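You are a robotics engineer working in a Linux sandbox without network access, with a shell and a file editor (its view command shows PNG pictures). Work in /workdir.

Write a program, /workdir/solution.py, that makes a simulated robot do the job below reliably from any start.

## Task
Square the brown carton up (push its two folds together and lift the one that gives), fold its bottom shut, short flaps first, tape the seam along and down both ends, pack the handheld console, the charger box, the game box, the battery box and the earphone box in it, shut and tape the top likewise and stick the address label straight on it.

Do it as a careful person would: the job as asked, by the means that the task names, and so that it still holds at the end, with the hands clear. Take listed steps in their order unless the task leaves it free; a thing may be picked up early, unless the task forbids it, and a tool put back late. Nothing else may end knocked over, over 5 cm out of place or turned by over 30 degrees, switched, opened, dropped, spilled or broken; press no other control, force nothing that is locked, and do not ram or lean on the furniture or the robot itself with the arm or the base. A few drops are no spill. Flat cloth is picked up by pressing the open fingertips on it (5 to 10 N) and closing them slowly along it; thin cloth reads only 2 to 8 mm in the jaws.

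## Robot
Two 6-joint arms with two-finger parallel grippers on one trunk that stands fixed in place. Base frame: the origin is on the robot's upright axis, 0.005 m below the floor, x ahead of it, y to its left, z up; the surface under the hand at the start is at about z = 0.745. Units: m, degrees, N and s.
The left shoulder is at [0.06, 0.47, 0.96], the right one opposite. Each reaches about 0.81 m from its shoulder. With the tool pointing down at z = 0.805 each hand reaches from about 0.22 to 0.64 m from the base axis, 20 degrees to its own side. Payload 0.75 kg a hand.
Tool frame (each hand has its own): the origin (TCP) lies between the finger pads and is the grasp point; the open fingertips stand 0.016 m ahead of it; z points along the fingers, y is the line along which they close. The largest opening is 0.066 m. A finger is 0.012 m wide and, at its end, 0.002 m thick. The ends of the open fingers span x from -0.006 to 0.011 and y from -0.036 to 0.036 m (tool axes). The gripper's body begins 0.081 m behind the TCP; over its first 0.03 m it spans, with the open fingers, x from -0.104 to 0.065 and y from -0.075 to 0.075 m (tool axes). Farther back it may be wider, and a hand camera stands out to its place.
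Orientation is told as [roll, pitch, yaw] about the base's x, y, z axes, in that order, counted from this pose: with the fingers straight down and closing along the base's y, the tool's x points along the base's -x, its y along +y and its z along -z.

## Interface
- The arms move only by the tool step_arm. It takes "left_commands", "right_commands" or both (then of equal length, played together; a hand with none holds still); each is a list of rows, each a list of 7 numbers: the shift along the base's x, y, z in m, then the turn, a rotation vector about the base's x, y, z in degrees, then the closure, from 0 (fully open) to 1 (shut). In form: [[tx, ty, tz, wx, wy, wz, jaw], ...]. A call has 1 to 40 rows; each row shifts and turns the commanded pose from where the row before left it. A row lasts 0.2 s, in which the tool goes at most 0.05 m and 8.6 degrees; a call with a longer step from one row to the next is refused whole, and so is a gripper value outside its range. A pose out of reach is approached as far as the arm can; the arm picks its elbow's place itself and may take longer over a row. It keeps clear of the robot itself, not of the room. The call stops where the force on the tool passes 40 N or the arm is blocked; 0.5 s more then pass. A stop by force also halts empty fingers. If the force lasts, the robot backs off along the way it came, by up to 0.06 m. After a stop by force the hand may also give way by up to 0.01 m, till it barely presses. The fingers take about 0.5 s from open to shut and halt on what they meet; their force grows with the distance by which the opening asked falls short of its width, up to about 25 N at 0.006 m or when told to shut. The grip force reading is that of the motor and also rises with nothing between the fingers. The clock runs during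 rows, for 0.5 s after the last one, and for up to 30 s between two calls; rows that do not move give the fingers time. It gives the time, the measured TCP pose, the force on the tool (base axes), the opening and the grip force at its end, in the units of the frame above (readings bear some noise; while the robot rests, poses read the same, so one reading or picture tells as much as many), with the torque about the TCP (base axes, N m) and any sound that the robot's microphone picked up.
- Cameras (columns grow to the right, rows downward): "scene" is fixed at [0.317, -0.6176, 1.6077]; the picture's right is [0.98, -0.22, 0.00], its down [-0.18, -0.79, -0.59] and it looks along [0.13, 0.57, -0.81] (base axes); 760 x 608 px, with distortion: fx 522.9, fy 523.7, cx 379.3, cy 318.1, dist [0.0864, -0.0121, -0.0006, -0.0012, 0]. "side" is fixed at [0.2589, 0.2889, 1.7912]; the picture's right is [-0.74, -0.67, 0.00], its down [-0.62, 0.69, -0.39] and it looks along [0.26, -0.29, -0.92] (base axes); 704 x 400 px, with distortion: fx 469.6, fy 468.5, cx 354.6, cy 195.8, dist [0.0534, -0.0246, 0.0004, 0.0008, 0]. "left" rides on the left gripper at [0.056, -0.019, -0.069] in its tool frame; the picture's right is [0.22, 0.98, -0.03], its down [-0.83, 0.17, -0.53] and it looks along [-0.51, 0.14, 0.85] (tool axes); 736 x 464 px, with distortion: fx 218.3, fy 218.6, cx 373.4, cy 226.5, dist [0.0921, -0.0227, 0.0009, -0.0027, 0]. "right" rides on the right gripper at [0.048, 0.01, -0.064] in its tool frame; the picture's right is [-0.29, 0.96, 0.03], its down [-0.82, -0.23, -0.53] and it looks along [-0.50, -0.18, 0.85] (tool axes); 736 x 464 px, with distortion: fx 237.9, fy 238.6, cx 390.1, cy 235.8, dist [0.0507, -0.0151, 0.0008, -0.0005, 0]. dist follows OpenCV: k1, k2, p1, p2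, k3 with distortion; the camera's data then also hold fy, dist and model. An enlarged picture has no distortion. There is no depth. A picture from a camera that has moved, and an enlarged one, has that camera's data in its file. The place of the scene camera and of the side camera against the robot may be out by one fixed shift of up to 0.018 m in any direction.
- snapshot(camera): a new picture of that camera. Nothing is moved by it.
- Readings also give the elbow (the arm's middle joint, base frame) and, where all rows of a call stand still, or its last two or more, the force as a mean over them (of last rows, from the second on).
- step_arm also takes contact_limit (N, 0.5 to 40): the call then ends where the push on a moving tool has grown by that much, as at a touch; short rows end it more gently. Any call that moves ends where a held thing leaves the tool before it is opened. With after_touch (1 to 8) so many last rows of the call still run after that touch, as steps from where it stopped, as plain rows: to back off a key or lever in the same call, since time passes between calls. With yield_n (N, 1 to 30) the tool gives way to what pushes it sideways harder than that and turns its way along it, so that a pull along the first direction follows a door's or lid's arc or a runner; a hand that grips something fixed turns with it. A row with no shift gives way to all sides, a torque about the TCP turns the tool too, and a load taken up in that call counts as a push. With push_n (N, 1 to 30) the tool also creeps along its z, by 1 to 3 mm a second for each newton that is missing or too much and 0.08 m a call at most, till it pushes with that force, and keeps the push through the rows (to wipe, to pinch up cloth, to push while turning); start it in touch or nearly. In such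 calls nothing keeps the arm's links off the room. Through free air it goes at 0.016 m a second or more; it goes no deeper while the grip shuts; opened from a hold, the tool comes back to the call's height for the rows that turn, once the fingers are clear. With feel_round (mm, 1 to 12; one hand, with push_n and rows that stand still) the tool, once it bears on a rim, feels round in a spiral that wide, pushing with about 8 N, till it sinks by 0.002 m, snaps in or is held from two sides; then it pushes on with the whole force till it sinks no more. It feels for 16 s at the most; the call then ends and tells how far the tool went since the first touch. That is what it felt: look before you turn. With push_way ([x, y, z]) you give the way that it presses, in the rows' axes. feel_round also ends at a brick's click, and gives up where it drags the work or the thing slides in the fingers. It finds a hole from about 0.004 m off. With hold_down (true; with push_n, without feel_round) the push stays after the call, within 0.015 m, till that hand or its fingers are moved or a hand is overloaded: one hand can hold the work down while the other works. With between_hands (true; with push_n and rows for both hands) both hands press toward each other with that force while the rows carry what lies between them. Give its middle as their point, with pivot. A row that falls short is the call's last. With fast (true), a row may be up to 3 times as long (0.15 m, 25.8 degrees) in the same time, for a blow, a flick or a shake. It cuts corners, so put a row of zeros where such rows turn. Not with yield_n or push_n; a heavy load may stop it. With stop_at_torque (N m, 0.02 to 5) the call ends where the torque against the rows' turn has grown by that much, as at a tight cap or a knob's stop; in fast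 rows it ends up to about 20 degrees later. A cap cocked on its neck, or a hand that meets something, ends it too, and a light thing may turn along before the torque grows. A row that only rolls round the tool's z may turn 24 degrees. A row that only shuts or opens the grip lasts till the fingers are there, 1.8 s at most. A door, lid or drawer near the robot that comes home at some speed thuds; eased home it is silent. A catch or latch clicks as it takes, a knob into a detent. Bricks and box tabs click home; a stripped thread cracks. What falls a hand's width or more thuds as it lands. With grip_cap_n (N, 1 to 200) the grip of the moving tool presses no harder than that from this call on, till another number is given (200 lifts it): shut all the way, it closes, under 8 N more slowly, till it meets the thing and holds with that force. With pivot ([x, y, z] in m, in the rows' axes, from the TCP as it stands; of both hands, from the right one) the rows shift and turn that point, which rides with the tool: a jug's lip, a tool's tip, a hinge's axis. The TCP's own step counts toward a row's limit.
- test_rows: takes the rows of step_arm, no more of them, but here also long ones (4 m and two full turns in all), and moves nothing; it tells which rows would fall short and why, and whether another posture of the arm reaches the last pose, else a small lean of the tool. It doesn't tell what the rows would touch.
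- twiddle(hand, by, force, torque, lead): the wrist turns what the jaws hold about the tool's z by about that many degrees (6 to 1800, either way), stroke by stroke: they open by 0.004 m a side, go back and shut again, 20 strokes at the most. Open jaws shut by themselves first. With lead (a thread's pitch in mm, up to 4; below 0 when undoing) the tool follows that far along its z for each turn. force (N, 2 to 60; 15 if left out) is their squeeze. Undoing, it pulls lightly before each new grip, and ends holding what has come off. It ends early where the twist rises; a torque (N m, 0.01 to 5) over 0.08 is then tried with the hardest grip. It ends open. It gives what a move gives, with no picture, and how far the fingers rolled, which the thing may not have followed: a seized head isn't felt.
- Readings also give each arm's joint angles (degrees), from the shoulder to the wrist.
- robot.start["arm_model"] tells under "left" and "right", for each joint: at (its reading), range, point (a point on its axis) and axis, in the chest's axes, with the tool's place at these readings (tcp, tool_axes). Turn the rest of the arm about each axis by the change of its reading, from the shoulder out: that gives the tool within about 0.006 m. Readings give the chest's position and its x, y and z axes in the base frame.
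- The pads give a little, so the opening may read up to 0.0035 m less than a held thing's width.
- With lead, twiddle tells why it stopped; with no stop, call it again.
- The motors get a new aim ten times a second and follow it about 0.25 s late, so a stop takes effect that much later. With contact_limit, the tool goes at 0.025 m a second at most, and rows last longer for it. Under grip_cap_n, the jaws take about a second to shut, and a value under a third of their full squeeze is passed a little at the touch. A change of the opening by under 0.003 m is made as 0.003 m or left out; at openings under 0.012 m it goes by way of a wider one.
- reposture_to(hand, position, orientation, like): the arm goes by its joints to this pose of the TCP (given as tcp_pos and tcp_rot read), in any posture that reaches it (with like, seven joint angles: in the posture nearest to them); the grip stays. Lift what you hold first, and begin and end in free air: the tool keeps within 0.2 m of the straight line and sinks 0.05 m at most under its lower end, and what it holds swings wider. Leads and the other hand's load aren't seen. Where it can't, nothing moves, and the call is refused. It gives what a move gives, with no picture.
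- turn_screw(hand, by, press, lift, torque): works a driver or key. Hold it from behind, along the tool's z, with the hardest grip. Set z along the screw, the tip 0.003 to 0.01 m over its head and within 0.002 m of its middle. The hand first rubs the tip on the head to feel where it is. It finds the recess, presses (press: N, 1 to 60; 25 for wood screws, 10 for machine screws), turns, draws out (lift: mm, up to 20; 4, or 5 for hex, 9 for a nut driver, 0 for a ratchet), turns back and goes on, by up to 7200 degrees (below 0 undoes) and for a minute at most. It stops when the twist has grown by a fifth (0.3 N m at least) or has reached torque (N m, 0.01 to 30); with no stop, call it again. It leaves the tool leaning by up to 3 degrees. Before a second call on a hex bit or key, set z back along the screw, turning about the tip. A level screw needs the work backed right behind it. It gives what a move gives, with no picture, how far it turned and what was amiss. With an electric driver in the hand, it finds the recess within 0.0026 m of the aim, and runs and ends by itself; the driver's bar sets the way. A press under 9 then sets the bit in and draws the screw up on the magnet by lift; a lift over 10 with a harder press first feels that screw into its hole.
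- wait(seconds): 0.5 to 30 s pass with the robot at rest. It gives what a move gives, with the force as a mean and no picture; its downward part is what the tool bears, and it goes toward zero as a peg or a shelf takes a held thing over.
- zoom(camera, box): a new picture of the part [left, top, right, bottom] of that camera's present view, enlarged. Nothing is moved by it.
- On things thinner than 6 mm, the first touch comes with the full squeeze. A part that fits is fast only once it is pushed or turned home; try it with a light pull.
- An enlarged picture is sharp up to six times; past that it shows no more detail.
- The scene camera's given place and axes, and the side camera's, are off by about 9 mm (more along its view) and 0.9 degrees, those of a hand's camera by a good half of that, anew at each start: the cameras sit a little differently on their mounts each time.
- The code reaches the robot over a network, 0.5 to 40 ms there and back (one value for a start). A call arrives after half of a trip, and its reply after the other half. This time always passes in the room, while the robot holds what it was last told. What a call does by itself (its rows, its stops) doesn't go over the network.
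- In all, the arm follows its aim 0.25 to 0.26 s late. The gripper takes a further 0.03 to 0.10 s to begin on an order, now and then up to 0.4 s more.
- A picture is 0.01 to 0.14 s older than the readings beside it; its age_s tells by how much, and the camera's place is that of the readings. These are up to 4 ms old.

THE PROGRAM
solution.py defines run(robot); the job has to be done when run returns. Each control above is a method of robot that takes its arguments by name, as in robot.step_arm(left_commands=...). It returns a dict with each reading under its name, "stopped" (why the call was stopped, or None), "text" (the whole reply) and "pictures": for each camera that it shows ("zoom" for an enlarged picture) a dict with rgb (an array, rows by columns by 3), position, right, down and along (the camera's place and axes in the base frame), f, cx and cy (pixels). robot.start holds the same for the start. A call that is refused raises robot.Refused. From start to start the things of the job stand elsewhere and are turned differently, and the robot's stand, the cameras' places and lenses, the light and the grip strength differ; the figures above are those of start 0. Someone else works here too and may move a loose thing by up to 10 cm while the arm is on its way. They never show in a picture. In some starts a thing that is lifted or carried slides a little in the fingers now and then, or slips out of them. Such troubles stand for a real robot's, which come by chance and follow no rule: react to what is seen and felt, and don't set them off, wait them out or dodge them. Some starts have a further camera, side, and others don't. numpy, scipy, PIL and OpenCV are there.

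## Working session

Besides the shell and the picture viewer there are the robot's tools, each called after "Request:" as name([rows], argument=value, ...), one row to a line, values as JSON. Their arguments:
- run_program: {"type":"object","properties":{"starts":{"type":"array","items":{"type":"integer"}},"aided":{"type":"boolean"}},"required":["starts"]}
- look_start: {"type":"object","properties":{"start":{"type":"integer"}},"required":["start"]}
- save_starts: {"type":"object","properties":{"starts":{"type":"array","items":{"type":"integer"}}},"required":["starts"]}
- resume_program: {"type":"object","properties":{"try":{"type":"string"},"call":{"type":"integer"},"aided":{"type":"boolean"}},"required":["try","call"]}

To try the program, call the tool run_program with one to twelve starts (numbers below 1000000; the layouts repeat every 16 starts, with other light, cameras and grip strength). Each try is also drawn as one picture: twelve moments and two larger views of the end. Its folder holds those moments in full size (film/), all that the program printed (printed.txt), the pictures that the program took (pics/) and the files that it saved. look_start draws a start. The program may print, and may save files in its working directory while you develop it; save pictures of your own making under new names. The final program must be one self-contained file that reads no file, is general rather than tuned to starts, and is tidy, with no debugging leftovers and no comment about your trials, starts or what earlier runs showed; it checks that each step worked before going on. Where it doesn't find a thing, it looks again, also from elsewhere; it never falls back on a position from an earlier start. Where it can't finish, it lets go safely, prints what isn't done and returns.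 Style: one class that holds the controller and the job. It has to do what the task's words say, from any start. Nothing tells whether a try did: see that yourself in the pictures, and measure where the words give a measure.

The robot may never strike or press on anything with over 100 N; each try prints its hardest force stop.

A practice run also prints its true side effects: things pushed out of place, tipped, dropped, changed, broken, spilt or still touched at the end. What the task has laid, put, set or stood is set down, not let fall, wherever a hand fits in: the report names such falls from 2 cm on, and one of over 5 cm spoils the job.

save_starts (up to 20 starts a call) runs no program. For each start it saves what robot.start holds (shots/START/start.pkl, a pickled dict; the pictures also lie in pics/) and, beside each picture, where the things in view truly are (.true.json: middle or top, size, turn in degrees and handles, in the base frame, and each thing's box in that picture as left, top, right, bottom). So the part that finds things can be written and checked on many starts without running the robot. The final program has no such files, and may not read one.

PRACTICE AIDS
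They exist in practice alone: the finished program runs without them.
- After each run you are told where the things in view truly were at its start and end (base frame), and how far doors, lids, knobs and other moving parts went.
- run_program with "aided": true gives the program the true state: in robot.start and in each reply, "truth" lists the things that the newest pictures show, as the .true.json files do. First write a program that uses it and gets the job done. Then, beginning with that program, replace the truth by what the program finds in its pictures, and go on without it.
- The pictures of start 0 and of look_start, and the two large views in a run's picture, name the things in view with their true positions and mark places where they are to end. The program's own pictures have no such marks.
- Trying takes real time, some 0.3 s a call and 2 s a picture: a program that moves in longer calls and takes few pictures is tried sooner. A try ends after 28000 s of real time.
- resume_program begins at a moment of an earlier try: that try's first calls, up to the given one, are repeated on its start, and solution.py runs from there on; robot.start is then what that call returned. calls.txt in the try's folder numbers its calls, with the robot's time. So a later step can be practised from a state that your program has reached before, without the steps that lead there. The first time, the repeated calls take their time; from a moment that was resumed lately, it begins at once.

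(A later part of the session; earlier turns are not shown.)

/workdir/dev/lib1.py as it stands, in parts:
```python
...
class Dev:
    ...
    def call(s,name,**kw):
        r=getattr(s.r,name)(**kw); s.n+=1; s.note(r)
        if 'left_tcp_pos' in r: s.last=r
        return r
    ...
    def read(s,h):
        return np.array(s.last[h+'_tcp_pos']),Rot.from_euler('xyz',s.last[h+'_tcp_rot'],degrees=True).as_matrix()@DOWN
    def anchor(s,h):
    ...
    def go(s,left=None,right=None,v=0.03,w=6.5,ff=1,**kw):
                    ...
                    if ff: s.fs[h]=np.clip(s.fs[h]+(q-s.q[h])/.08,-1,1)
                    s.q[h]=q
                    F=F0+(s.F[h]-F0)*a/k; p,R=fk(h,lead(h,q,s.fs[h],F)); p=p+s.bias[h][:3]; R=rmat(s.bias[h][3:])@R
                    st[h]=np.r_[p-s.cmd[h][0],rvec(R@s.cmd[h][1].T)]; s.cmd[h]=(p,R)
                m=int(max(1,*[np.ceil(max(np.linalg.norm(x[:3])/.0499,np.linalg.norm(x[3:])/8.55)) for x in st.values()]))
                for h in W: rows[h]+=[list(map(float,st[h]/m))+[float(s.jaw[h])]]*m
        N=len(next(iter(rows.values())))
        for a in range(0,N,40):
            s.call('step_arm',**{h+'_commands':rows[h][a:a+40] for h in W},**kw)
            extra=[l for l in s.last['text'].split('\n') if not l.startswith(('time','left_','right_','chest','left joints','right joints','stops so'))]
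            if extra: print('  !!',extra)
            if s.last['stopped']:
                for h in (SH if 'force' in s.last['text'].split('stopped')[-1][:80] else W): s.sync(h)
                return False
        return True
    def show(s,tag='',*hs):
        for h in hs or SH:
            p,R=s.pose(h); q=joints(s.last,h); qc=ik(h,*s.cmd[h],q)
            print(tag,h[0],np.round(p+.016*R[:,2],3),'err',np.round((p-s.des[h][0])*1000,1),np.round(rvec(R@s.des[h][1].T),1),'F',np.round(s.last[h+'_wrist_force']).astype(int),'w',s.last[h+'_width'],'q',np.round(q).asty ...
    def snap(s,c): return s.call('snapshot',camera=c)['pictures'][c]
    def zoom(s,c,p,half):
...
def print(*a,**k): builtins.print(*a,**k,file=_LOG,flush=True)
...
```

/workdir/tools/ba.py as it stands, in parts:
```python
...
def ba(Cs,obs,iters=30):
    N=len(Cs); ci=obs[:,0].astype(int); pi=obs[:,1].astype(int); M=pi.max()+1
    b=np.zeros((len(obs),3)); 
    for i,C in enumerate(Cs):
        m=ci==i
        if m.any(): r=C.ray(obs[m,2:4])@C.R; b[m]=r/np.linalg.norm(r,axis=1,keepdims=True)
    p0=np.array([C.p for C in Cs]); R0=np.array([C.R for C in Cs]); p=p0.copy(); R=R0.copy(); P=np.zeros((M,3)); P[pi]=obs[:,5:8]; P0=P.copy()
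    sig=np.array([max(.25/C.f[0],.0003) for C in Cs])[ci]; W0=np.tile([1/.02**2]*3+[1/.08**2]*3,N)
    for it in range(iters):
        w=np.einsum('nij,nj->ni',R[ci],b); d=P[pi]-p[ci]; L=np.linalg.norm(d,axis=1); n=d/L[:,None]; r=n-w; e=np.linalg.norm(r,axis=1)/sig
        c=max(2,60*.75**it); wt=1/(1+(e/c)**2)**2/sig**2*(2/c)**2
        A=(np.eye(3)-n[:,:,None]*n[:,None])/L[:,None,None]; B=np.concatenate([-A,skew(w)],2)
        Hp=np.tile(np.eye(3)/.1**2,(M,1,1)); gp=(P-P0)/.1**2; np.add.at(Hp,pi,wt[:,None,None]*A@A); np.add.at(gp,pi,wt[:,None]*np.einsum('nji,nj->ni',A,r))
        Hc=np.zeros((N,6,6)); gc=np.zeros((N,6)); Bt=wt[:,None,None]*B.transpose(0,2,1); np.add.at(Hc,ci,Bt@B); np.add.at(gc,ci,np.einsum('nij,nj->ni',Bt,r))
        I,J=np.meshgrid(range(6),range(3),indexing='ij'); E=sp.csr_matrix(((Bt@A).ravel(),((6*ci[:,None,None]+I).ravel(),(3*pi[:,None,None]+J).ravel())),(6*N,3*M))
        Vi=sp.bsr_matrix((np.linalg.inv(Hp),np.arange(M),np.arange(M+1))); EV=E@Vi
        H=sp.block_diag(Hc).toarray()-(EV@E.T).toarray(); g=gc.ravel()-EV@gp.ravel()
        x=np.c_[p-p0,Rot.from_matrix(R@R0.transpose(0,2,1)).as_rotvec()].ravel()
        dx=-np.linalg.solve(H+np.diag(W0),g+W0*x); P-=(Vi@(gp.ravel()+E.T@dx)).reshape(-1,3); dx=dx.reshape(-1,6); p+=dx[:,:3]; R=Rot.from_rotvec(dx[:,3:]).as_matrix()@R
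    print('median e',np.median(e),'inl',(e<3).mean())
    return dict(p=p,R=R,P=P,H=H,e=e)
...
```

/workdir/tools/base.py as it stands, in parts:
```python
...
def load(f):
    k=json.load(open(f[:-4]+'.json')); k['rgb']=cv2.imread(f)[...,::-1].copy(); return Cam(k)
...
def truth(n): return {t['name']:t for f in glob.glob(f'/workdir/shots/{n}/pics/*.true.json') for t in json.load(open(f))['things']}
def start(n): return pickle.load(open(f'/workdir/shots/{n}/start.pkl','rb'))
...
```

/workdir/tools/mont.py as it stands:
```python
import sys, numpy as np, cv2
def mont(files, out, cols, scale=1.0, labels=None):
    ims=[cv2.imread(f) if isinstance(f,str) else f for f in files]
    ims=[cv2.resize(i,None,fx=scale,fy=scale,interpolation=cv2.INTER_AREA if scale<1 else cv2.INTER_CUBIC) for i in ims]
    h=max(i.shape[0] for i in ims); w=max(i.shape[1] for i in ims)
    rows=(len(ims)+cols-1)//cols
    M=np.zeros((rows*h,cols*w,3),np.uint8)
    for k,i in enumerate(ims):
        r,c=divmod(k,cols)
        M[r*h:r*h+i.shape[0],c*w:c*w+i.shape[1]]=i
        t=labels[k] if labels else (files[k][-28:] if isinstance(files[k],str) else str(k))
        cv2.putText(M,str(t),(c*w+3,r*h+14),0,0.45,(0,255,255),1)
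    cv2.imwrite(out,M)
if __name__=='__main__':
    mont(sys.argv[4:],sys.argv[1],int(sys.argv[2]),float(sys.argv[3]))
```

View /workdir/tmp/m.png

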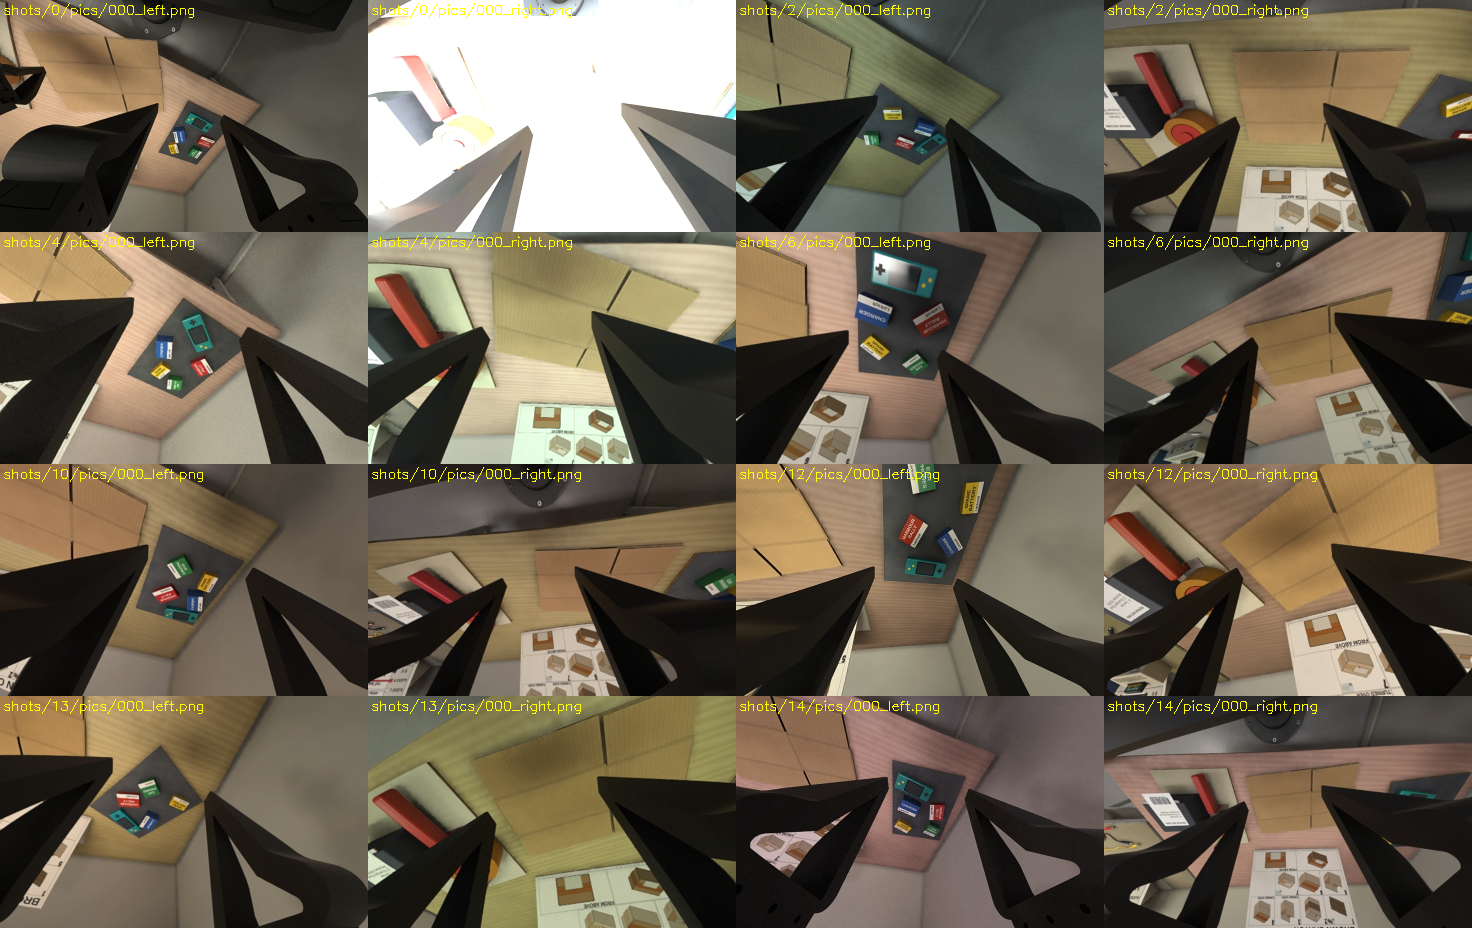

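```bash
cd /workdir; ls runs/002_start0/pics | grep png | tr '\n' ' '; python3 - <<'E'
import cv2,glob,numpy as np
for f in sorted(glob.glob('runs/002_start0/pics/*right.png'))+['start0/pics/000_right.png']: a=cv2.imread(f); print(f,a.mean(),(a.min(2)>250).mean())
for n in range(16): print(n,[(int(cv2.imread(f).mean()),round(float((cv2.imread(f).max(2)>252).mean()),2)) for f in sorted(glob.glob(f'shots/{n}/pics/*.png'))])
import pickle
for n in (9,8,3):
    rec=pickle.load(open(f'runs/032_start{n}/rec.pkl','rb'))
    for h in('left','right'): print(n,h,[int(np.percentile(cv2.imdecode(r['pic']['rgb'],1),97)) for r in rec if r['cam']==h][:25])
E
```

```text
000_left.png 000_right.png 000_scene.png 000_side.png 002_zoom.png 003_zoom.png 004_zoom.png 005_zoom.png 006_zoom.png 007_zoom.png 009_zoom.png 010_zoom.png 011_zoom.png 012_zoom.png runs/002_start0/pics/000_right.png 222.69701477386306 0.710220085269865
start0/pics/000_right.png 213.77265761650426 0.6606218375187406
0 [(72, 0.0), (222, 0.75), (85, 0.0), (87, 0.0)]
1 [(87, 0.0), (93, 0.01), (90, 0.01), (96, 0.0)]
2 [(72, 0.0), (90, 0.0), (67, 0.0), (77, 0.0)]
3 [(104, 0.0), (118, 0.06), (116, 0.02), (123, 0.0)]
4 [(103, 0.0), (119, 0.03), (127, 0.02), (136, 0.07)]
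5 [(104, 0.0), (112, 0.01), (130, 0.07), (129, 0.01)]
6 [(86, 0.0), (73, 0.0), (90, 0.0), (92, 0.0)]
7 [(101, 0.0), (107, 0.0), (110, 0.01), (122, 0.04)]
8 [(91, 0.0), (100, 0.04), (75, 0.0), (116, 0.0)]
9 [(92, 0.0), (83, 0.0), (78, 0.0), (90, 0.0)]
10 [(76, 0.0), (74, 0.0), (85, 0.0), (85, 0.0)]
11 [(109, 0.0), (108, 0.01), (115, 0.02), (107, 0.0)]
12 [(93, 0.0), (94, 0.0), (84, 0.0), (93, 0.0)]
13 [(85, 0.0), (85, 0.0), (93, 0.0), (99, 0.0)]
14 [(77, 0.0), (78, 0.0), (71, 0.0), (103, 0.0)]
15 [(80, 0.0), (95, 0.0), (88, 0.0), (97, 0.0)]
9 left [203, 213, 223, 212, 208, 213, 194, 213, 223, 206, 206, 223, 219, 205, 218, 224, 203, 210, 214, 217, 213, 223, 210, 209, 226]
9 right [193, 171, 175, 180, 187, 189, 187, 166, 182, 182, 177, 179, 187, 189, 166, 174, 196, 178, 176, 184, 181, 193, 189, 170, 185]
8 left [206, 201, 188, 220, 201, 189, 237, 208, 191, 210, 202, 226, 206, 201, 211, 201, 210, 208, 226, 198, 183, 192, 195, 186, 198]
8 right [253, 237, 250, 254, 242, 231, 232, 228, 255, 253, 255, 252, 255, 234, 252, 254, 253, 249, 248, 238, 229, 253, 246, 249, 255]
3 left [220, 252, 234, 243, 237, 242, 236, 231, 235, 250, 243, 239, 254, 243, 236, 249, 243, 233, 222, 254, 216, 244, 248, 227, 205]
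3 right [251, 255, 247, 226, 234, 223, 245, 219, 234, 239, 250, 248, 220, 238, 222, 236, 244, 241, 226, 227, 220, 249, 225, 233, 204]
```

Request:
save_starts(starts=[16,25,32,41,57,73,50,67,84,101,118,135])

```text
shots/16: start.pkl, pics/000_scene.true.json, pics/000_right.true.json, pics/000_left.true.json, pics/000_side.true.json
shots/25: start.pkl, pics/000_scene.true.json, pics/000_right.true.json, pics/000_left.true.json, pics/000_side.true.json
shots/32: start.pkl, pics/000_scene.true.json, pics/000_right.true.json, pics/000_left.true.json, pics/000_side.true.json
shots/41: start.pkl, pics/000_scene.true.json, pics/000_right.true.json, pics/000_left.true.json, pics/000_side.true.json
shots/57: start.pkl, pics/000_scene.true.json, pics/000_right.true.json, pics/000_left.true.json, pics/000_side.true.json
shots/73: start.pkl, pics/000_scene.true.json, pics/000_right.true.json, pics/000_left.true.json, pics/000_side.true.json
shots/50: start.pkl, pics/000_scene.true.json, pics/000_right.true.json, pics/000_left.true.json, pics/000_side.true.json
shots/67: start.pkl, pics/000_scene.true.json, pics/000_right.true.json, pics/000_left.true.json, pics/000_side.true.json
shots/84: start.pkl, pics/000_scene.true.json, pics/000_right.true.json, pics/000_left.true.json, pics/000_side.true.json
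shots/101: start.pkl, pics/000_scene.true.json, pics/000_right.true.json, pics/000_left.true.json, pics/000_side.true.json
shots/118: start.pkl, pics/000_scene.true.json, pics/000_right.true.json, pics/000_left.true.json, pics/000_side.true.json
shots/135: start.pkl, pics/000_scene.true.json, pics/000_right.true.json, pics/000_left.true.json, pics/000_side.true.json
```

```bash
cd /workdir; cat > tmp/e.py <<'E'
exec(open('/workdir/tools/base.py').read())
for n in (0,16,32,9,25,41,57,73,50,67,84,101,118,135):
    s=start(n); T=truth(n); print(n,{k:(np.round(v['position'],2).tolist() if k[0]=='s' else v['f'],int(v['rgb'].mean())) for k,v in s['pictures'].items()},[(T[k]['centre'],T[k]['yaw'],T[k]['size']) for k in('brown carton','charger box') if k in T])
S={}
for f in glob.glob('shots/*'):
    for k,t in truth(f[6:]).items():
        if 'size' in t and len(t['size'])==3: S.setdefault(k,[]).append(t['size']+[t['tilt']]+t['centre'][:2])
for k,v in S.items():
    if len(v)>8: print(k,len(v),np.min(v,0),np.max(v,0))
E
python3 tmp/e.py
```

```text
0 {'scene': ([0.32, -0.62, 1.61], 85), 'right': (237.9, 222), 'left': (218.3, 72), 'side': ([0.26, 0.29, 1.79], 87)} [([0.402, 0.073, 0.747], -82.0, [0.22, 0.101, 0.004]), ([0.614, 0.282, 0.771], 17.0, [0.067, 0.05, 0.035])]
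16 {'scene': ([0.23, -0.79, 1.36], 106), 'right': (169.9, 87), 'left': (182.7, 91), 'side': ([0.2, 0.03, 1.82], 98)} [([0.402, 0.073, 0.747], -82.0, [0.22, 0.101, 0.004]), ([0.614, 0.282, 0.771], 17.0, [0.067, 0.05, 0.035])]
32 {'scene': ([-0.45, -0.94, 1.99], 94), 'right': (209.6, 106), 'left': (280.0, 89), 'side': ([0.27, 0.05, 1.84], 108)} [([0.402, 0.072, 0.747], -82.0, [0.22, 0.101, 0.004]), ([0.614, 0.282, 0.771], 17.0, [0.067, 0.05, 0.035])]
9 {'scene': ([0.89, -0.63, 1.88], 78), 'right': (284.1, 83), 'left': (236.4, 92), 'side': ([0.25, 0.03, 1.83], 90)} [([0.445, 0.083, 0.742], -89.0, [0.22, 0.101, 0.004]), ([0.446, 0.345, 0.766], 147.0, [0.069, 0.051, 0.036])]
25 {'scene': ([0.89, -0.5, 1.48], 76), 'right': (234.9, 92), 'left': (180.4, 93), 'side': ([-0.02, -0.04, 2.11], 86)} [([0.445, 0.083, 0.742], -89.0, [0.22, 0.101, 0.004]), ([0.446, 0.345, 0.766], 147.0, [0.069, 0.051, 0.036])]
41 {'scene': ([-0.06, -0.76, 1.97], 82), 'right': (271.4, 73), 'left': (233.8, 75), 'side': ([0.12, 0.1, 1.88], 95)} [([0.445, 0.083, 0.742], -89.0, [0.22, 0.101, 0.004]), ([0.446, 0.345, 0.766], 147.0, [0.069, 0.051, 0.036])]
57 {'scene': ([0.14, -0.79, 1.54], 101), 'right': (226.9, 85), 'left': (191.7, 111), 'side': ([0.19, -0.07, 1.9], 112)} [([0.445, 0.083, 0.742], -89.0, [0.22, 0.101, 0.004]), ([0.446, 0.345, 0.766], 147.0, [0.069, 0.051, 0.036])]
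73 {'scene': ([0.24, -0.73, 1.37], 104), 'right': (201.7, 97), 'left': (218.5, 90), 'side': ([0.25, 0.21, 1.81], 97)} [([0.445, 0.083, 0.742], -89.0, [0.22, 0.101, 0.004]), ([0.446, 0.345, 0.766], 147.0, [0.069, 0.051, 0.036])]
50 {'scene': ([0.89, 0.41, 1.7], 83), 'right': (296.8, 103), 'left': (244.0, 71), 'side': ([0.09, 0.04, 1.81], 97)} [([0.488, 0.083, 0.747], -103.0, [0.22, 0.101, 0.004]), ([0.567, 0.448, 0.769], 82.0, [0.06, 0.045, 0.032])]
67 {'scene': ([0.74, -0.61, 1.52], 107), 'right': (216.8, 104), 'left': (200.9, 116), 'side': ([0.22, 0.01, 1.81], 130)} [([0.487, 0.044, 0.751], -101.0, [0.22, 0.101, 0.004]), ([0.659, 0.319, 0.773], -67.0, [0.063, 0.046, 0.033])]
84 {'scene': ([0.14, -0.59, 1.58], 102), 'right': (211.5, 72), 'left': (233.6, 92), 'side': ([0.45, 0.34, 1.8], 88)} [([0.49, 0.021, 0.75], -118.0, [0.22, 0.101, 0.004]), ([0.584, 0.288, 0.772], -168.0, [0.062, 0.046, 0.032])]
101 {'scene': ([0.47, -0.63, 1.57], 99), 'right': (210.9, 99), 'left': (285.9, 91), 'side': ([0.21, -0.04, 1.8], 99)} [([0.47, 0.054, 0.746], -92.0, [0.22, 0.101, 0.004]), ([0.451, 0.376, 0.769], 103.0, [0.063, 0.046, 0.033])]
118 {'scene': ([-0.18, -0.97, 2.04], 89), 'right': (279.7, 90), 'left': (193.3, 90), 'side': ([0.23, 0.01, 1.82], 103)} [([0.469, 0.156, 0.74], -95.0, [0.22, 0.101, 0.004]), ([0.391, 0.411, 0.763], -95.0, [0.066, 0.049, 0.035])]
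135 {'scene': ([0.3, 0.5, 1.65], 87), 'right': (282.8, 94), 'left': (291.1, 86), 'side': ([0.28, -0.08, 1.79], 90)} [([0.51, 0.07, 0.742], -101.0, [0.22, 0.101, 0.004]), ([0.537, 0.267, 0.765], -8.0, [0.067, 0.05, 0.035])]
brown carton 26 [0.22  0.101 0.004 0.    0.381 0.021] [0.22  0.101 0.004 0.    0.51  0.162]
handheld console 28 [0.117 0.051 0.019 0.    0.311 0.242] [0.125 0.055 0.02  0.    0.734 0.543]
charger box 28 [0.06  0.044 0.031 0.    0.362 0.267] [0.07  0.052 0.037 0.    0.692 0.587]
game box 28 [0.065 0.048 0.017 0.    0.354 0.315] [0.075 0.056 0.019 0.    0.667 0.539]
battery box 28 [0.055 0.037 0.018 0.    0.258 0.257] [0.065 0.043 0.022 0.    0.71  0.606]
earphone box 28 [0.048 0.048 0.024 0.    0.245 0.277] [0.056 0.056 0.028 0.    0.731 0.542]
address label 28 [ 0.076  0.114  0.     0.     0.291 -0.453] [ 0.076  0.114  0.     0.     0.461 -0.341]
black job board 10 [0.24  0.34  0.008 0.    0.413 0.337] [0.24  0.34  0.008 0.    0.634 0.506]
red tape gun 10 [ 0.307  0.125  0.058  0.     0.376 -0.314] [ 0.307  0.125  0.058  0.     0.484 -0.227]
```

```bash
cd /workdir; mkdir -p src; cat > src/a_head.py <<'E'
"""Erects, packs, tapes and labels a carton with two soft-jointed arms.

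Places are in the base frame (m) and angles in degrees. A hand's place is the
point midway between its fingertips.
"""
from collections import namedtuple

import cv2
import numpy as np
from scipy import sparse
from scipy.sparse.csgraph import connected_components
from scipy.spatial.transform import Rotation

X, Y, Z = np.eye(3)
HANDS = ("left", "right")
SIDE = {"left": 1, "right": -1}

# The arms: links, joint ranges, and how the soft joints trail their command.
SHOULDER = {hand: np.array([0.06, 0.47 * SIDE[hand], 0.96]) for hand in HANDS}
UPPER_ARM, FOREARM, HAND, TIP = np.array([0.0595, 0, 0.3]), 0.3, 0.2157, 0.016
MIRROR = {"left": np.array([-1, 1, 1, -1, 1, -1]), "right": np.ones(6)}
LOWEST = np.array([-170, -100, 22, -172, 10, -173])
HIGHEST = np.array([170, 68, 172, 172, 123, 173])
GIVE = np.array([0.35, 0.216, 0.25, 0.65, 0.4, 3.0])  # degrees per N m
SAG = np.array([0, 0.21, 0.11, 0.48, 0.25, 0])  # degrees per N m of the arm's own weight
STICTION = np.array([0.15, 0.6, 0.42, 0.16, 0.22, 0.2])  # degrees
DRAG = np.array([0.15, 0.8, 1.05, 0.04, 0.17, 0.01])  # N m of friction in the force reading
DOWN = np.diag([-1.0, 1, -1])

# Postures (right arm; mirrored for the left) from which the hand cameras see the leaflet and the table.
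SURVEY = []

Aim = namedtuple("Aim", "place axes jaw push", defaults=(None,) * 4)
Arm = namedtuple("Arm", "place axes elbow wrist points hinges")
View = namedtuple("View", "camera place axes focal centre lens rgb")


def unit(v):
    return np.asarray(v, float) / np.linalg.norm(v, axis=-1, keepdims=True)


def lean(a, b, degrees):
    """The direction a, leaned toward the perpendicular direction b."""
    angle = np.radians(degrees)[..., None]
    return np.cos(angle) * a + np.sin(angle) * b


def turn(vector):
    """The matrix of a rotation vector in degrees."""
    return Rotation.from_rotvec(np.radians(vector)).as_matrix()


def turn_of(matrix):
    return np.degrees(Rotation.from_matrix(matrix).as_rotvec())


def heading(v):
    return np.degrees(np.arctan2(v[1], v[0]))


def wrap(degrees, period=360):
    return (degrees + period / 2) % period - period / 2


def tool(along, closing):
    """Tool axes with the fingers along one direction and closing along another."""
    z = unit(along)
    y = unit(closing - z * np.dot(closing, z))
    return np.column_stack([np.cross(y, z), y, z])


def forward(hand, q):
    """The arm at joint angles q, with a point on each joint's axis and that axis."""
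    base, upper, fore, roll, pitch, spin = turn(np.array([Z, Y, Y, Z, Y, Z]) * np.asarray(q)[:, None])
    upper = base @ upper
    fore = upper @ fore
    roll = fore @ roll
    axes = roll @ pitch @ spin
    elbow = SHOULDER[hand] + upper @ UPPER_ARM
    wrist = elbow + FOREARM * fore[:, 2]
    return Arm(wrist + HAND * axes[:, 2], axes, elbow, wrist,
               np.array([SHOULDER[hand], SHOULDER[hand], elbow, wrist, wrist, wrist]),
               np.array([Z, upper[:, 1], upper[:, 1], fore[:, 2], roll[:, 1], axes[:, 2]]))


def inverse(hand, place, axes):
    """Joint angles for a pose; out of reach, those of the stretched arm."""
    wrist = place - HAND * axes[:, 2] - SHOULDER[hand]
    upper, crank = np.linalg.norm(UPPER_ARM), np.arctan2(UPPER_ARM[0], UPPER_ARM[2])
    bend = np.arccos(np.clip((wrist @ wrist - upper ** 2 - FOREARM ** 2) / (2 * upper * FOREARM), -1, 1))
    lift = np.arctan2(np.hypot(*wrist[:2]), wrist[2]) - np.arctan2(FOREARM * np.sin(bend), upper + FOREARM * np.cos(bend))
    m = (turn(Z * heading(wrist)) @ turn(Y * np.degrees(lift + bend))).T @ axes
    return np.degrees([np.arctan2(wrist[1], wrist[0]), lift - crank, bend + crank, np.arctan2(m[1, 2], m[0, 2]),
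                       np.arccos(np.clip(m[2, 2], -1, 1)), np.arctan2(m[2, 1], -m[2, 0])])


def leeway(q):
    """Degrees by which a posture keeps off the joints' ends and the singular postures."""
    return min(np.min(q - LOWEST), np.min(HIGHEST - q))


def jacobian(arm):
    """Joint torques for a unit force (first three columns) and torque at the fingertips."""
    return np.hstack([np.cross(arm.hinges, arm.place - arm.points), arm.hinges])


def own_weight(arm):
    """Joint torques of the arm's own weight."""
    masses = ((arm.elbow, 8, 2), (arm.wrist, 4, 3), (arm.wrist + 0.1 * arm.axes[:, 2], 8, 6))
    return sum(np.cross(arm.hinges, at - arm.points) @ (-weight * Z) * (np.arange(6) < joints) for at, weight, joints in masses)


def project(view, points):
    """Pixels of points; those behind or beside the camera land far outside the picture."""
    local = (points - view.place).astype(np.float32) @ view.axes.astype(np.float32)
    depth = np.maximum(local[..., 2], 1e-4)
    x, y = np.clip(local[..., 0] / depth, -9, 9), np.clip(local[..., 1] / depth, -9, 9)
    k1, k2, p1, p2 = view.lens[:4]
    r = np.minimum(x * x + y * y, 3.5)
    gain = 1 + k1 * r + k2 * r * r
    return np.stack([(x * gain + 2 * p1 * x * y + p2 * (r + 2 * x * x)) * view.focal[0] + view.centre[0],
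                     (y * gain + 2 * p2 * x * y + p1 * (r + 2 * y * y)) * view.focal[1] + view.centre[1]], -1)


def in_sight(view, points, pixels):
    height, width = view.rgb.shape[:2]
    return ((pixels[..., 0] > 3) & (pixels[..., 0] < width - 4) & (pixels[..., 1] > 3) & (pixels[..., 1] < height - 4)
            & (unit(points - view.place) @ view.axes[:, 2] > 0.5))


def resample(view, points):
    """The colours at a grid of points, and which of these are in the picture."""
    pixels = project(view, points)
    return cv2.remap(view.rgb, pixels, None, cv2.INTER_CUBIC, borderMode=cv2.BORDER_REPLICATE), in_sight(view, points, pixels)


def grid(middle, across, down, half_width, half_height, step):
    a, b = np.meshgrid(np.arange(-half_width, half_width, step), np.arange(-half_height, half_height, step))
    return middle + a[..., None] * across + b[..., None] * down


def landmarks(view, plane):
    """Features of a picture laid flat on a plane: their places on it, and their descriptors."""
    middle, across, down, half_width, half_height = plane
    points = grid(*plane, 0.001)
    flat, seen = resample(view, points)
    flat = cv2.cvtColor(flat, cv2.COLOR_RGB2GRAY)
    seen &= np.abs(unit(points - view.place) @ np.cross(across, down)) > 0.3
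    sift = cv2.SIFT_create(700, 3, 0.025, enable_precise_upscale=True)
    keys = list({key.pt: key for key in sift.detect(flat, seen.astype(np.uint8)) if key.size < 25}.values())
    for key in keys:
        key.angle = 0
    if len(keys) < 10:
        return np.zeros((0, 3)), np.zeros((0, 128))
    keys, codes = sift.compute(flat, keys)
    at = np.array([key.pt for key in keys]) * 0.001 - [half_width, half_height]
    return middle + at @ np.array([across, down]), np.sqrt(codes / np.maximum(codes.sum(1, keepdims=True), 1))


def pair_up(views, marks, flat):
    """Index pairs of the landmarks that two views share."""
    (points_a, codes_a), (points_b, codes_b) = marks
    if len(points_a) and len(points_b):
        unlike = 2 - 2 * codes_a @ codes_b.T
        unlike[(points_a ** 2).sum(1)[:, None] + (points_b ** 2).sum(1) - 2 * points_a @ points_b.T > 0.16 ** 2] = 2
        b, best = unlike.argmin(1), np.partition(unlike, 1, 1)
        a = np.flatnonzero((best[:, 0] < np.minimum(0.6 * best[:, 1], 0.2)) & (unlike.argmin(0)[b] == np.arange(len(b))))
        if len(a) >= 10:
            rays = [(points - view.place) @ view.axes for view, points in zip(views, (points_a[a], points_b[b[a]]))]
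            rays = [ray[:, :2] / ray[:, 2:] for ray in rays]
            agree = (cv2.findHomography(*rays, cv2.RANSAC, 0.005) if flat
                     else cv2.findEssentialMat(*rays, np.eye(3), cv2.RANSAC, 0.99, 0.004))[1]
            if agree is not None and agree.sum() >= 10:
                return np.column_stack([a, b[a]])[agree.ravel() > 0]
    return np.zeros((0, 2), int)


def sightings(views):
    """Landmarks seen from three views or more: each sighting's view, landmark and rough place."""
    leaflet = (np.array([0.8, 0.08, 0.87]), -Y, -unit([0.6, 0, 0.8]), 0.42, 0.28)
    table = (np.array([0.48, 0.03, 0.785]), -Y, -X, 0.62, 0.28)
    marks = [landmarks(view, plane) for plane in (leaflet, table) for view in views]
    first, n = np.cumsum([0] + [len(points) for points, _ in marks]), len(views)
    links = np.vstack([pair_up((views[a % n], views[b % n]), (marks[a], marks[b]), a < n) + first[[a, b]]
                       for a in range(2 * n) for b in range(a - a % n, a)])
    which = connected_components(sparse.coo_matrix((np.ones(len(links)), links.T), (first[-1],) * 2), False)[1]
    seen_from = np.repeat(np.arange(2 * n) % n, np.diff(first))
    count, distinct = np.bincount(which), np.bincount(np.unique(which * n + seen_from) // n)
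    keep = ((count >= 3) & (distinct >= 0.9 * count))[which]
    return seen_from[keep], np.unique(which[keep], return_inverse=True)[1], np.vstack([points for points, _ in marks])[keep]

E
cat > src/b_core.py <<'E'

class Job:
    """The controller of both arms, their eyes, and the steps of the job."""

    def __init__(self, robot):
        self.robot = robot
        self.now = robot.start
        self.sounds = []
        self.fixed = [camera for camera in ("scene", "side") if camera in robot.start["pictures"]]
        self.offset = {hand: np.zeros(6) for hand in HANDS}  # true minus read joint angles
        self.mount = {camera: np.zeros(6) for camera in (*HANDS, *self.fixed)}  # true minus given seat (mm, degrees)
        self.jaw = {hand: 0.0 for hand in HANDS}
        self.load = {hand: 0.0 for hand in HANDS}
        self.goal, self.command, self.push, self.way = {}, {}, {}, {}
        for hand in HANDS:
            self.take_over(hand)

    # ------------------------------------------------------------------ arms

    def call(self, control, **arguments):
        reply = getattr(self.robot, control)(**arguments)
        if "left_tcp_pos" in reply:
            self.now = reply
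        for line in reply["text"].splitlines():
            if line.startswith("heard:"):
                self.sounds += line[6:].replace(",", " ").split()
        return reply

    def reading(self, hand):
        """The hand's place and axes as the motors tell them."""
        axes = Rotation.from_euler("xyz", self.now[hand + "_tcp_rot"], degrees=True).as_matrix() @ DOWN
        return self.now[hand + "_tcp_pos"] + TIP * axes[:, 2], axes

    def joints(self, hand):
        return inverse(hand, *self.reading(hand)) + self.offset[hand]

    def pose(self, hand):
        return forward(hand, self.joints(hand))

    def width(self, hand):
        return self.now[hand + "_width"]

    def force(self, hand):
        """The force on the hand, without its load and the joints' friction."""
        arm = self.pose(hand)
        friction = DRAG + [0, 0.085 * abs(own_weight(arm)[1]), 0, 0, 0, 0]
        phantom = np.linalg.lstsq(jacobian(arm), self.way[hand] * friction, rcond=None)[0][:3]
        return self.now[hand + "_wrist_force"] + phantom + self.load[hand] * Z

    def lead(self, hand, q):
        """The TCP command under which the arm stands at q, given its load, push and way of motion."""
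        arm = forward(hand, q)
        torque, weight = jacobian(arm)[:, :3] @ (self.push[hand] + self.load[hand] * Z), own_weight(arm)
        stiction = STICTION + [0, 0.07 * abs(weight[1] - torque[1]), 0, 0, 0, 0]
        arm = forward(hand, q - self.offset[hand] - SAG * weight + stiction * self.way[hand] + GIVE * torque)
        return arm.place - TIP * arm.axes[:, 2], arm.axes

    def take_over(self, hand):
        """Starts afresh from where the arm has come to rest under its weight."""
        self.goal[hand] = self.joints(hand)
        self.push[hand] = np.zeros(3)
        self.way[hand] = np.clip(SAG * own_weight(self.pose(hand)) / STICTION, -1, 1)
        self.command[hand] = self.lead(hand, self.goal[hand])

    def trim(self, hand, share=0.6):
        """Corrects the book-kept command by where the arm stands in free air."""
        (place, axes), (seen_place, seen_axes) = self.command[hand], self.lead(hand, self.joints(hand))
        self.command[hand] = place + share * (seen_place - place), turn(share * turn_of(seen_axes @ axes.T)) @ axes

    def play(self, paths):
        """Runs lists of (joint angles, jaw, push), one for each hand that moves, side by side."""
        for hand, path in paths.items():
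            postures = np.array([self.goal[hand]] + [step[0] for step in path])
            if min(map(leeway, postures)) < min(0, leeway(postures[0]) - 1) or np.abs(np.diff(postures, axis=0)).max() > 40:
                raise RuntimeError(f"the {hand} hand cannot get to {forward(hand, postures[-1]).place.round(2)}")
        rows = {hand: [] for hand in paths}
        for i in range(max(map(len, paths.values()))):
            steps = {}
            for hand, path in paths.items():
                q, self.jaw[hand], self.push[hand] = path[min(i, len(path) - 1)]
                self.way[hand] = np.clip(self.way[hand] + (q - self.goal[hand]) / 0.08, -1, 1)
                self.goal[hand] = q
                (old_place, old_axes), (place, axes) = self.command[hand], self.lead(hand, q)
                steps[hand], self.command[hand] = np.r_[place - old_place, turn_of(axes @ old_axes.T)], (place, axes)
            parts = 1 + int(max(max(np.linalg.norm(s[:3]) / 0.0499, np.linalg.norm(s[3:]) / 8.55) for s in steps.values()))
            for hand in paths:
                rows[hand] += [[*(steps[hand] / parts).tolist(), float(self.jaw[hand])]] * parts
        for i in range(0, max(map(len, rows.values())), 40):
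            stopped = self.call("step_arm", **{hand + "_commands": rows[hand][i:i + 40] for hand in rows})["stopped"]
            if stopped:
                for hand in HANDS if "force" in stopped else paths:
                    self.take_over(hand)
                raise RuntimeError(f"the arms were stopped: {stopped}")

    def path(self, hand, aims, shares, wristwise=False):
        """Postures along straight lines through the aims; shares tells for each leg how far along it each one lies."""
        q, jaw, push, path = self.goal[hand], self.jaw[hand], self.push[hand], []
        for aim, leg in zip(aims, shares):
            start = forward(hand, q)
            place, axes = (old if new is None else new for old, new in zip(start[:2], aim))
            end, end_push = inverse(hand, place, axes), push if aim.push is None else aim.push * np.ones(3)
            jaw, swing = jaw if aim.jaw is None else aim.jaw, turn_of(axes @ start.axes.T)
            for share in leg:
                at = start.place + share * (place - start.place)
                between = q + share * (end - q) if wristwise else inverse(hand, at, turn(share * swing) @ start.axes)
                for _ in range(5 * wristwise):
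                    arm = forward(hand, between)
                    slope = jacobian(arm)[:3, :3]
                    between[:3] += np.degrees(np.linalg.solve(slope @ slope.T + 1e-4 * np.eye(3), slope @ (at - arm.place)))
                    between[2] = max(between[2], min(q[2], end[2], 50))
                path.append((between, jaw, push + share * (end_push - push)))
            q, push = end, end_push
        return path

    def move(self, left=None, right=None, speed=0.1, spin=30, wristwise=False):
        """Takes the hands through their aims, leg by leg together, at so many m and degrees a second at most.

        Wristwise, the wrist's joints turn evenly; otherwise the tool does."""
        aims = {hand: aim if isinstance(aim, list) else [aim] for hand, aim in zip(HANDS, (left, right)) if aim is not None}
        seconds = np.zeros(max(map(len, aims.values())))
        for hand in aims:
            ends = [(self.goal[hand], None, self.push[hand])] + self.path(hand, aims[hand], [[1]] * len(seconds))
            for i, ((q, _, push), (end, _, end_push)) in enumerate(zip(ends, ends[1:])):
                a, b = forward(hand, q), forward(hand, end)
                swing = max(np.linalg.norm(turn_of(b.axes @ a.axes.T)), np.abs(end - q).max() * (1 if wristwise else 0.6))
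                seconds[i] = max(seconds[i], np.linalg.norm(b.place - a.place) / speed, swing / spin, np.linalg.norm(end_push - push) / 20)
        shares = [np.linspace(0, 1, 2 + int(time / 0.201))[1:] for time in seconds]
        self.play({hand: self.path(hand, aims[hand], shares, wristwise) for hand in aims})

    def fly(self, left=None, right=None, speed=0.2, spin=38):
        """A move through free air, which ends at rest and corrects the command by what is read there."""
        aims = {hand: (aim if isinstance(aim, list) else [aim]) + [Aim()] for hand, aim in zip(HANDS, (left, right)) if aim is not None}
        self.move(**aims, speed=speed, spin=spin, wristwise=True)
        for hand in aims:
            self.trim(hand)

    # ------------------------------------------------------------------ cameras

    def shoot(self, camera, at=None, half=None):
        """A picture with the pose read beside it; a fixed camera's may be enlarged round a place."""
        if at is None:
            picture = self.call("snapshot", camera=camera)["pictures"][camera]
        else:
            whole = self.view(camera, self.robot.start["pictures"][camera], None)
            size = np.array(whole.rgb.shape[1::-1])
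            reach = np.minimum(whole.focal[0] * half / np.linalg.norm(at - whole.place) * size / size[1], size / 2)
            middle = np.clip(project(whole, at), reach, size - reach)
            picture = self.call("zoom", camera=camera, box=[int(edge) for edge in (*(middle - reach), *(middle + reach))])["pictures"]["zoom"]
        return camera, picture, self.reading(camera) if camera in HANDS else None

    def view(self, camera, picture, reading):
        """The picture with the camera's true place and axes."""
        place = np.array(picture["position"])
        axes = Rotation.from_matrix(np.column_stack([picture["right"], picture["down"], picture["along"]])).as_matrix()
        shift, twist = self.mount[camera][:3] / 1000, turn(self.mount[camera][3:])
        if reading is None:
            place, axes = place + shift, twist @ axes
        else:
            arm = forward(camera, inverse(camera, *reading) + self.offset[camera])
            place, axes = arm.place + arm.axes @ ((place - reading[0]) @ reading[1] + shift), arm.axes @ twist @ reading[1].T @ axes
        return View(camera, place, axes, (float(picture["f"]), float(picture.get("fy", picture["f"]))),
                    (float(picture["cx"]), float(picture["cy"])), [float(k) for k in picture.get("dist", [0] * 4)], picture["rgb"])

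    def adjust(self, shots):
        """Finds the joints' offsets and the cameras' seats under which all pictures show the same room.

        Returns for each camera how many of its sightings agree."""
        views = [self.view(*shot) for shot in shots]
        seen_from, which, rough = sightings(views)
        places, axes = (np.array(column) for column in list(zip(*views))[1:3])
        rays = np.einsum("ni,nij->nj", unit(rough - places[seen_from]), axes[seen_from])
        noise = np.array([max(0.5 / view.focal[0], 0.0006) for view in views])[seen_from]
        guess = np.column_stack([np.bincount(which, column) for column in rough.T]) / np.bincount(which)[:, None]
        points = guess.copy()
        unknowns = [(hand, self.offset[hand], i, spread) for hand in HANDS for i, spread in enumerate((1.5, 0.3, 0.3, 3, 3, 3))]
        unknowns += [(camera, seat, i, spread * (1 if camera in HANDS else 2)) for camera, seat in self.mount.items()
                     for i, spread in enumerate((5, 5, 5, 0.4, 0.4, 0.4))]
        prior = np.array([spread ** -2.0 for *_, spread in unknowns])
        for step in range(25):
            views = [self.view(*shot) for shot in shots]
            places, axes = (np.array(column) for column in list(zip(*views))[1:3])
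            if step % 8 == 0:
                effect = np.zeros((len(views), 6, len(unknowns)))
                for k, (camera, values, i, _) in enumerate(unknowns):
                    values[i] += 0.01
                    for v in (v for v, view in enumerate(views) if view.camera == camera):
                        moved = self.view(*shots[v])
                        effect[v, :, k] = np.r_[moved.place - places[v], np.radians(turn_of(moved.axes @ axes[v].T))] / 0.01
                    values[i] -= 0.01
            seen = np.einsum("nij,nj->ni", axes[seen_from], rays)
            reach = points[which] - places[seen_from]
            miss = unit(reach) - seen
            error, tolerance = np.linalg.norm(miss, axis=1) / noise, max(1.2, 40 * 0.75 ** step)
            weight = (1 / (1 + (error / tolerance) ** 2) / noise / tolerance)[:, None, None]
            by_point = weight * (np.eye(3) - seen[:, :, None] * seen[:, None]) / np.linalg.norm(reach, axis=1)[:, None, None]
            by_view = np.concatenate([-by_point, weight * np.cross(np.eye(3), seen[:, None])], 2)
            a = np.column_stack([(by_view @ effect[seen_from]).reshape(-1, len(unknowns)), (weight[:, 0] * miss).ravel()])
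            b = sparse.bsr_matrix((by_point, which, np.arange(len(which) + 1)))
            firmness = np.tile(100.0 * np.eye(3), (len(points), 1, 1))
            np.add.at(firmness, which, by_point @ by_point)
            coupling = b.T @ a
            coupling[:, -1] += 100 * (points - guess).ravel()
            follow = np.linalg.solve(firmness, coupling.reshape(len(points), 3, -1)).reshape(coupling.shape)
            normal = a.T @ a - coupling.T @ follow
            now = np.array([values[i] for _, values, i, _ in unknowns])
            change = -np.linalg.solve(normal[:-1, :-1] + np.diag(prior), normal[:-1, -1] + prior * now)
            points -= (follow @ np.r_[change, 1]).reshape(-1, 3)
            for (_, values, i, _), by in zip(unknowns, change):
                values[i] += by
        return {camera: int(sum(views[v].camera == camera for v in seen_from[error < 2])) for camera in self.mount}

E
cat > tmp/t_cal.py <<'E'
import pickle,time,sys
exec(open('/workdir/src/a_head.py').read()+open('/workdir/src/b_core.py').read()); np.set_printoptions(precision=2,suppress=True,linewidth=200)
class R: pass
for n in (9,8,3):
    rec=pickle.load(open(f'/workdir/runs/032_start{n}/rec.pkl','rb')); cal=np.load(f'/workdir/runs/032_start{n}/cal.npy'); ref=dict(left=cal[:6],right=cal[36:42])
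    for sub in range(3):
        r=R(); r.start=dict(rec[0]['last'],pictures={x['cam']:x['pic'] for x in rec[:4]}); j=Job(r); shots=[]
        for i,x in enumerate(rec):
            if i>=92 or (i>=4 and (i//2)%4==sub):
                j.now=x['last']; shots.append((x['cam'],dict(x['pic'],rgb=cv2.imdecode(x['pic']['rgb'],1)),j.reading(x['cam']) if x['cam'] in HANDS else None))
        t=time.time(); c=j.adjust(shots); out=[]
        for h in HANDS:
            E=[(forward(h,q+j.offset[h]).place-forward(h,q+ref[h]).place)*1e3 for q in MIRROR[h]*np.array([[42,51,68,-7,66,-44],[29,15,109,77,50,-110],[80,24,63,-40,58,35],[20,25,110,0,40,0]])]
            out+=[j.offset[h]-ref[h],np.abs(E).max(0)]
        print(n,sub,round(time.time()-t),list(c.values()),*out)
import resource; print(resource.getrusage(0).ru_maxrss/1e3)
E
python3 tmp/t_cal.py
```

```text
9 0 12 [3052, 2168, 488, 459] [ 0.    0.03 -0.03 -0.01  0.03  0.03] [0.04 0.11 0.12] [ 0.09  0.22 -0.22  0.09  0.06  0.01] [0.86 1.19 1.02]
9 1 12 [2600, 2245, 511, 434] [-0.06  0.03 -0.03  0.    0.03 -0.03] [0.53 0.44 0.14] [ 0.04 -0.08  0.08 -0.01 -0.05 -0.  ] [0.47 0.26 0.39]
9 2 13 [3196, 1902, 532, 486] [-0.01 -0.11  0.06 -0.03  0.01 -0.02] [0.32 0.38 0.68] [ 0.13 -0.06  0.    0.04 -0.   -0.05] [1.46 1.18 0.57]
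8 0 13 [2957, 1910, 610, 748] [ 0.07  0.17 -0.15 -0.    0.05  0.  ] [0.9  0.43 0.92] [ 0.07  0.11 -0.17 -0.   -0.03 -0.04] [0.77 1.   0.27]
8 1 14 [2961, 2501, 617, 750] [ 0.14 -0.08 -0.03  0.02  0.   -0.01] [1.43 0.84 1.07] [ 0.07  0.01 -0.18  0.01 -0.05 -0.08] [1.23 1.39 1.31]
8 2 13 [3090, 2241, 659, 770] [-0.01  0.05 -0.18  0.    0.04 -0.04] [0.91 0.6  0.68] [ 0.   -0.21  0.07 -0.03 -0.09 -0.05] [0.58 0.41 1.89]
3 0 13 [3214, 1328, 550, 517] [-0.09  0.33 -0.37 -0.01  0.06 -0.01] [1.16 1.63 1.34] [-0.14  0.02 -0.02 -0.02 -0.04 -0.17] [1.43 0.94 0.13]
3 1 13 [3090, 1386, 504, 509] [ 0.04 -0.03  0.01 -0.   -0.01 -0.07] [0.41 0.28 0.27] [ 0.    0.12 -0.17 -0.04 -0.04 -0.17] [0.96 0.72 0.37]
3 2 14 [3046, 1399, 522, 541] [ 0.02 -0.1   0.05 -0.02 -0.   -0.07] [0.11 0.42 0.69] [ 0.06  0.17 -0.25 -0.01 -0.01 -0.13] [1.12 1.16 0.5 ]
376.516
```

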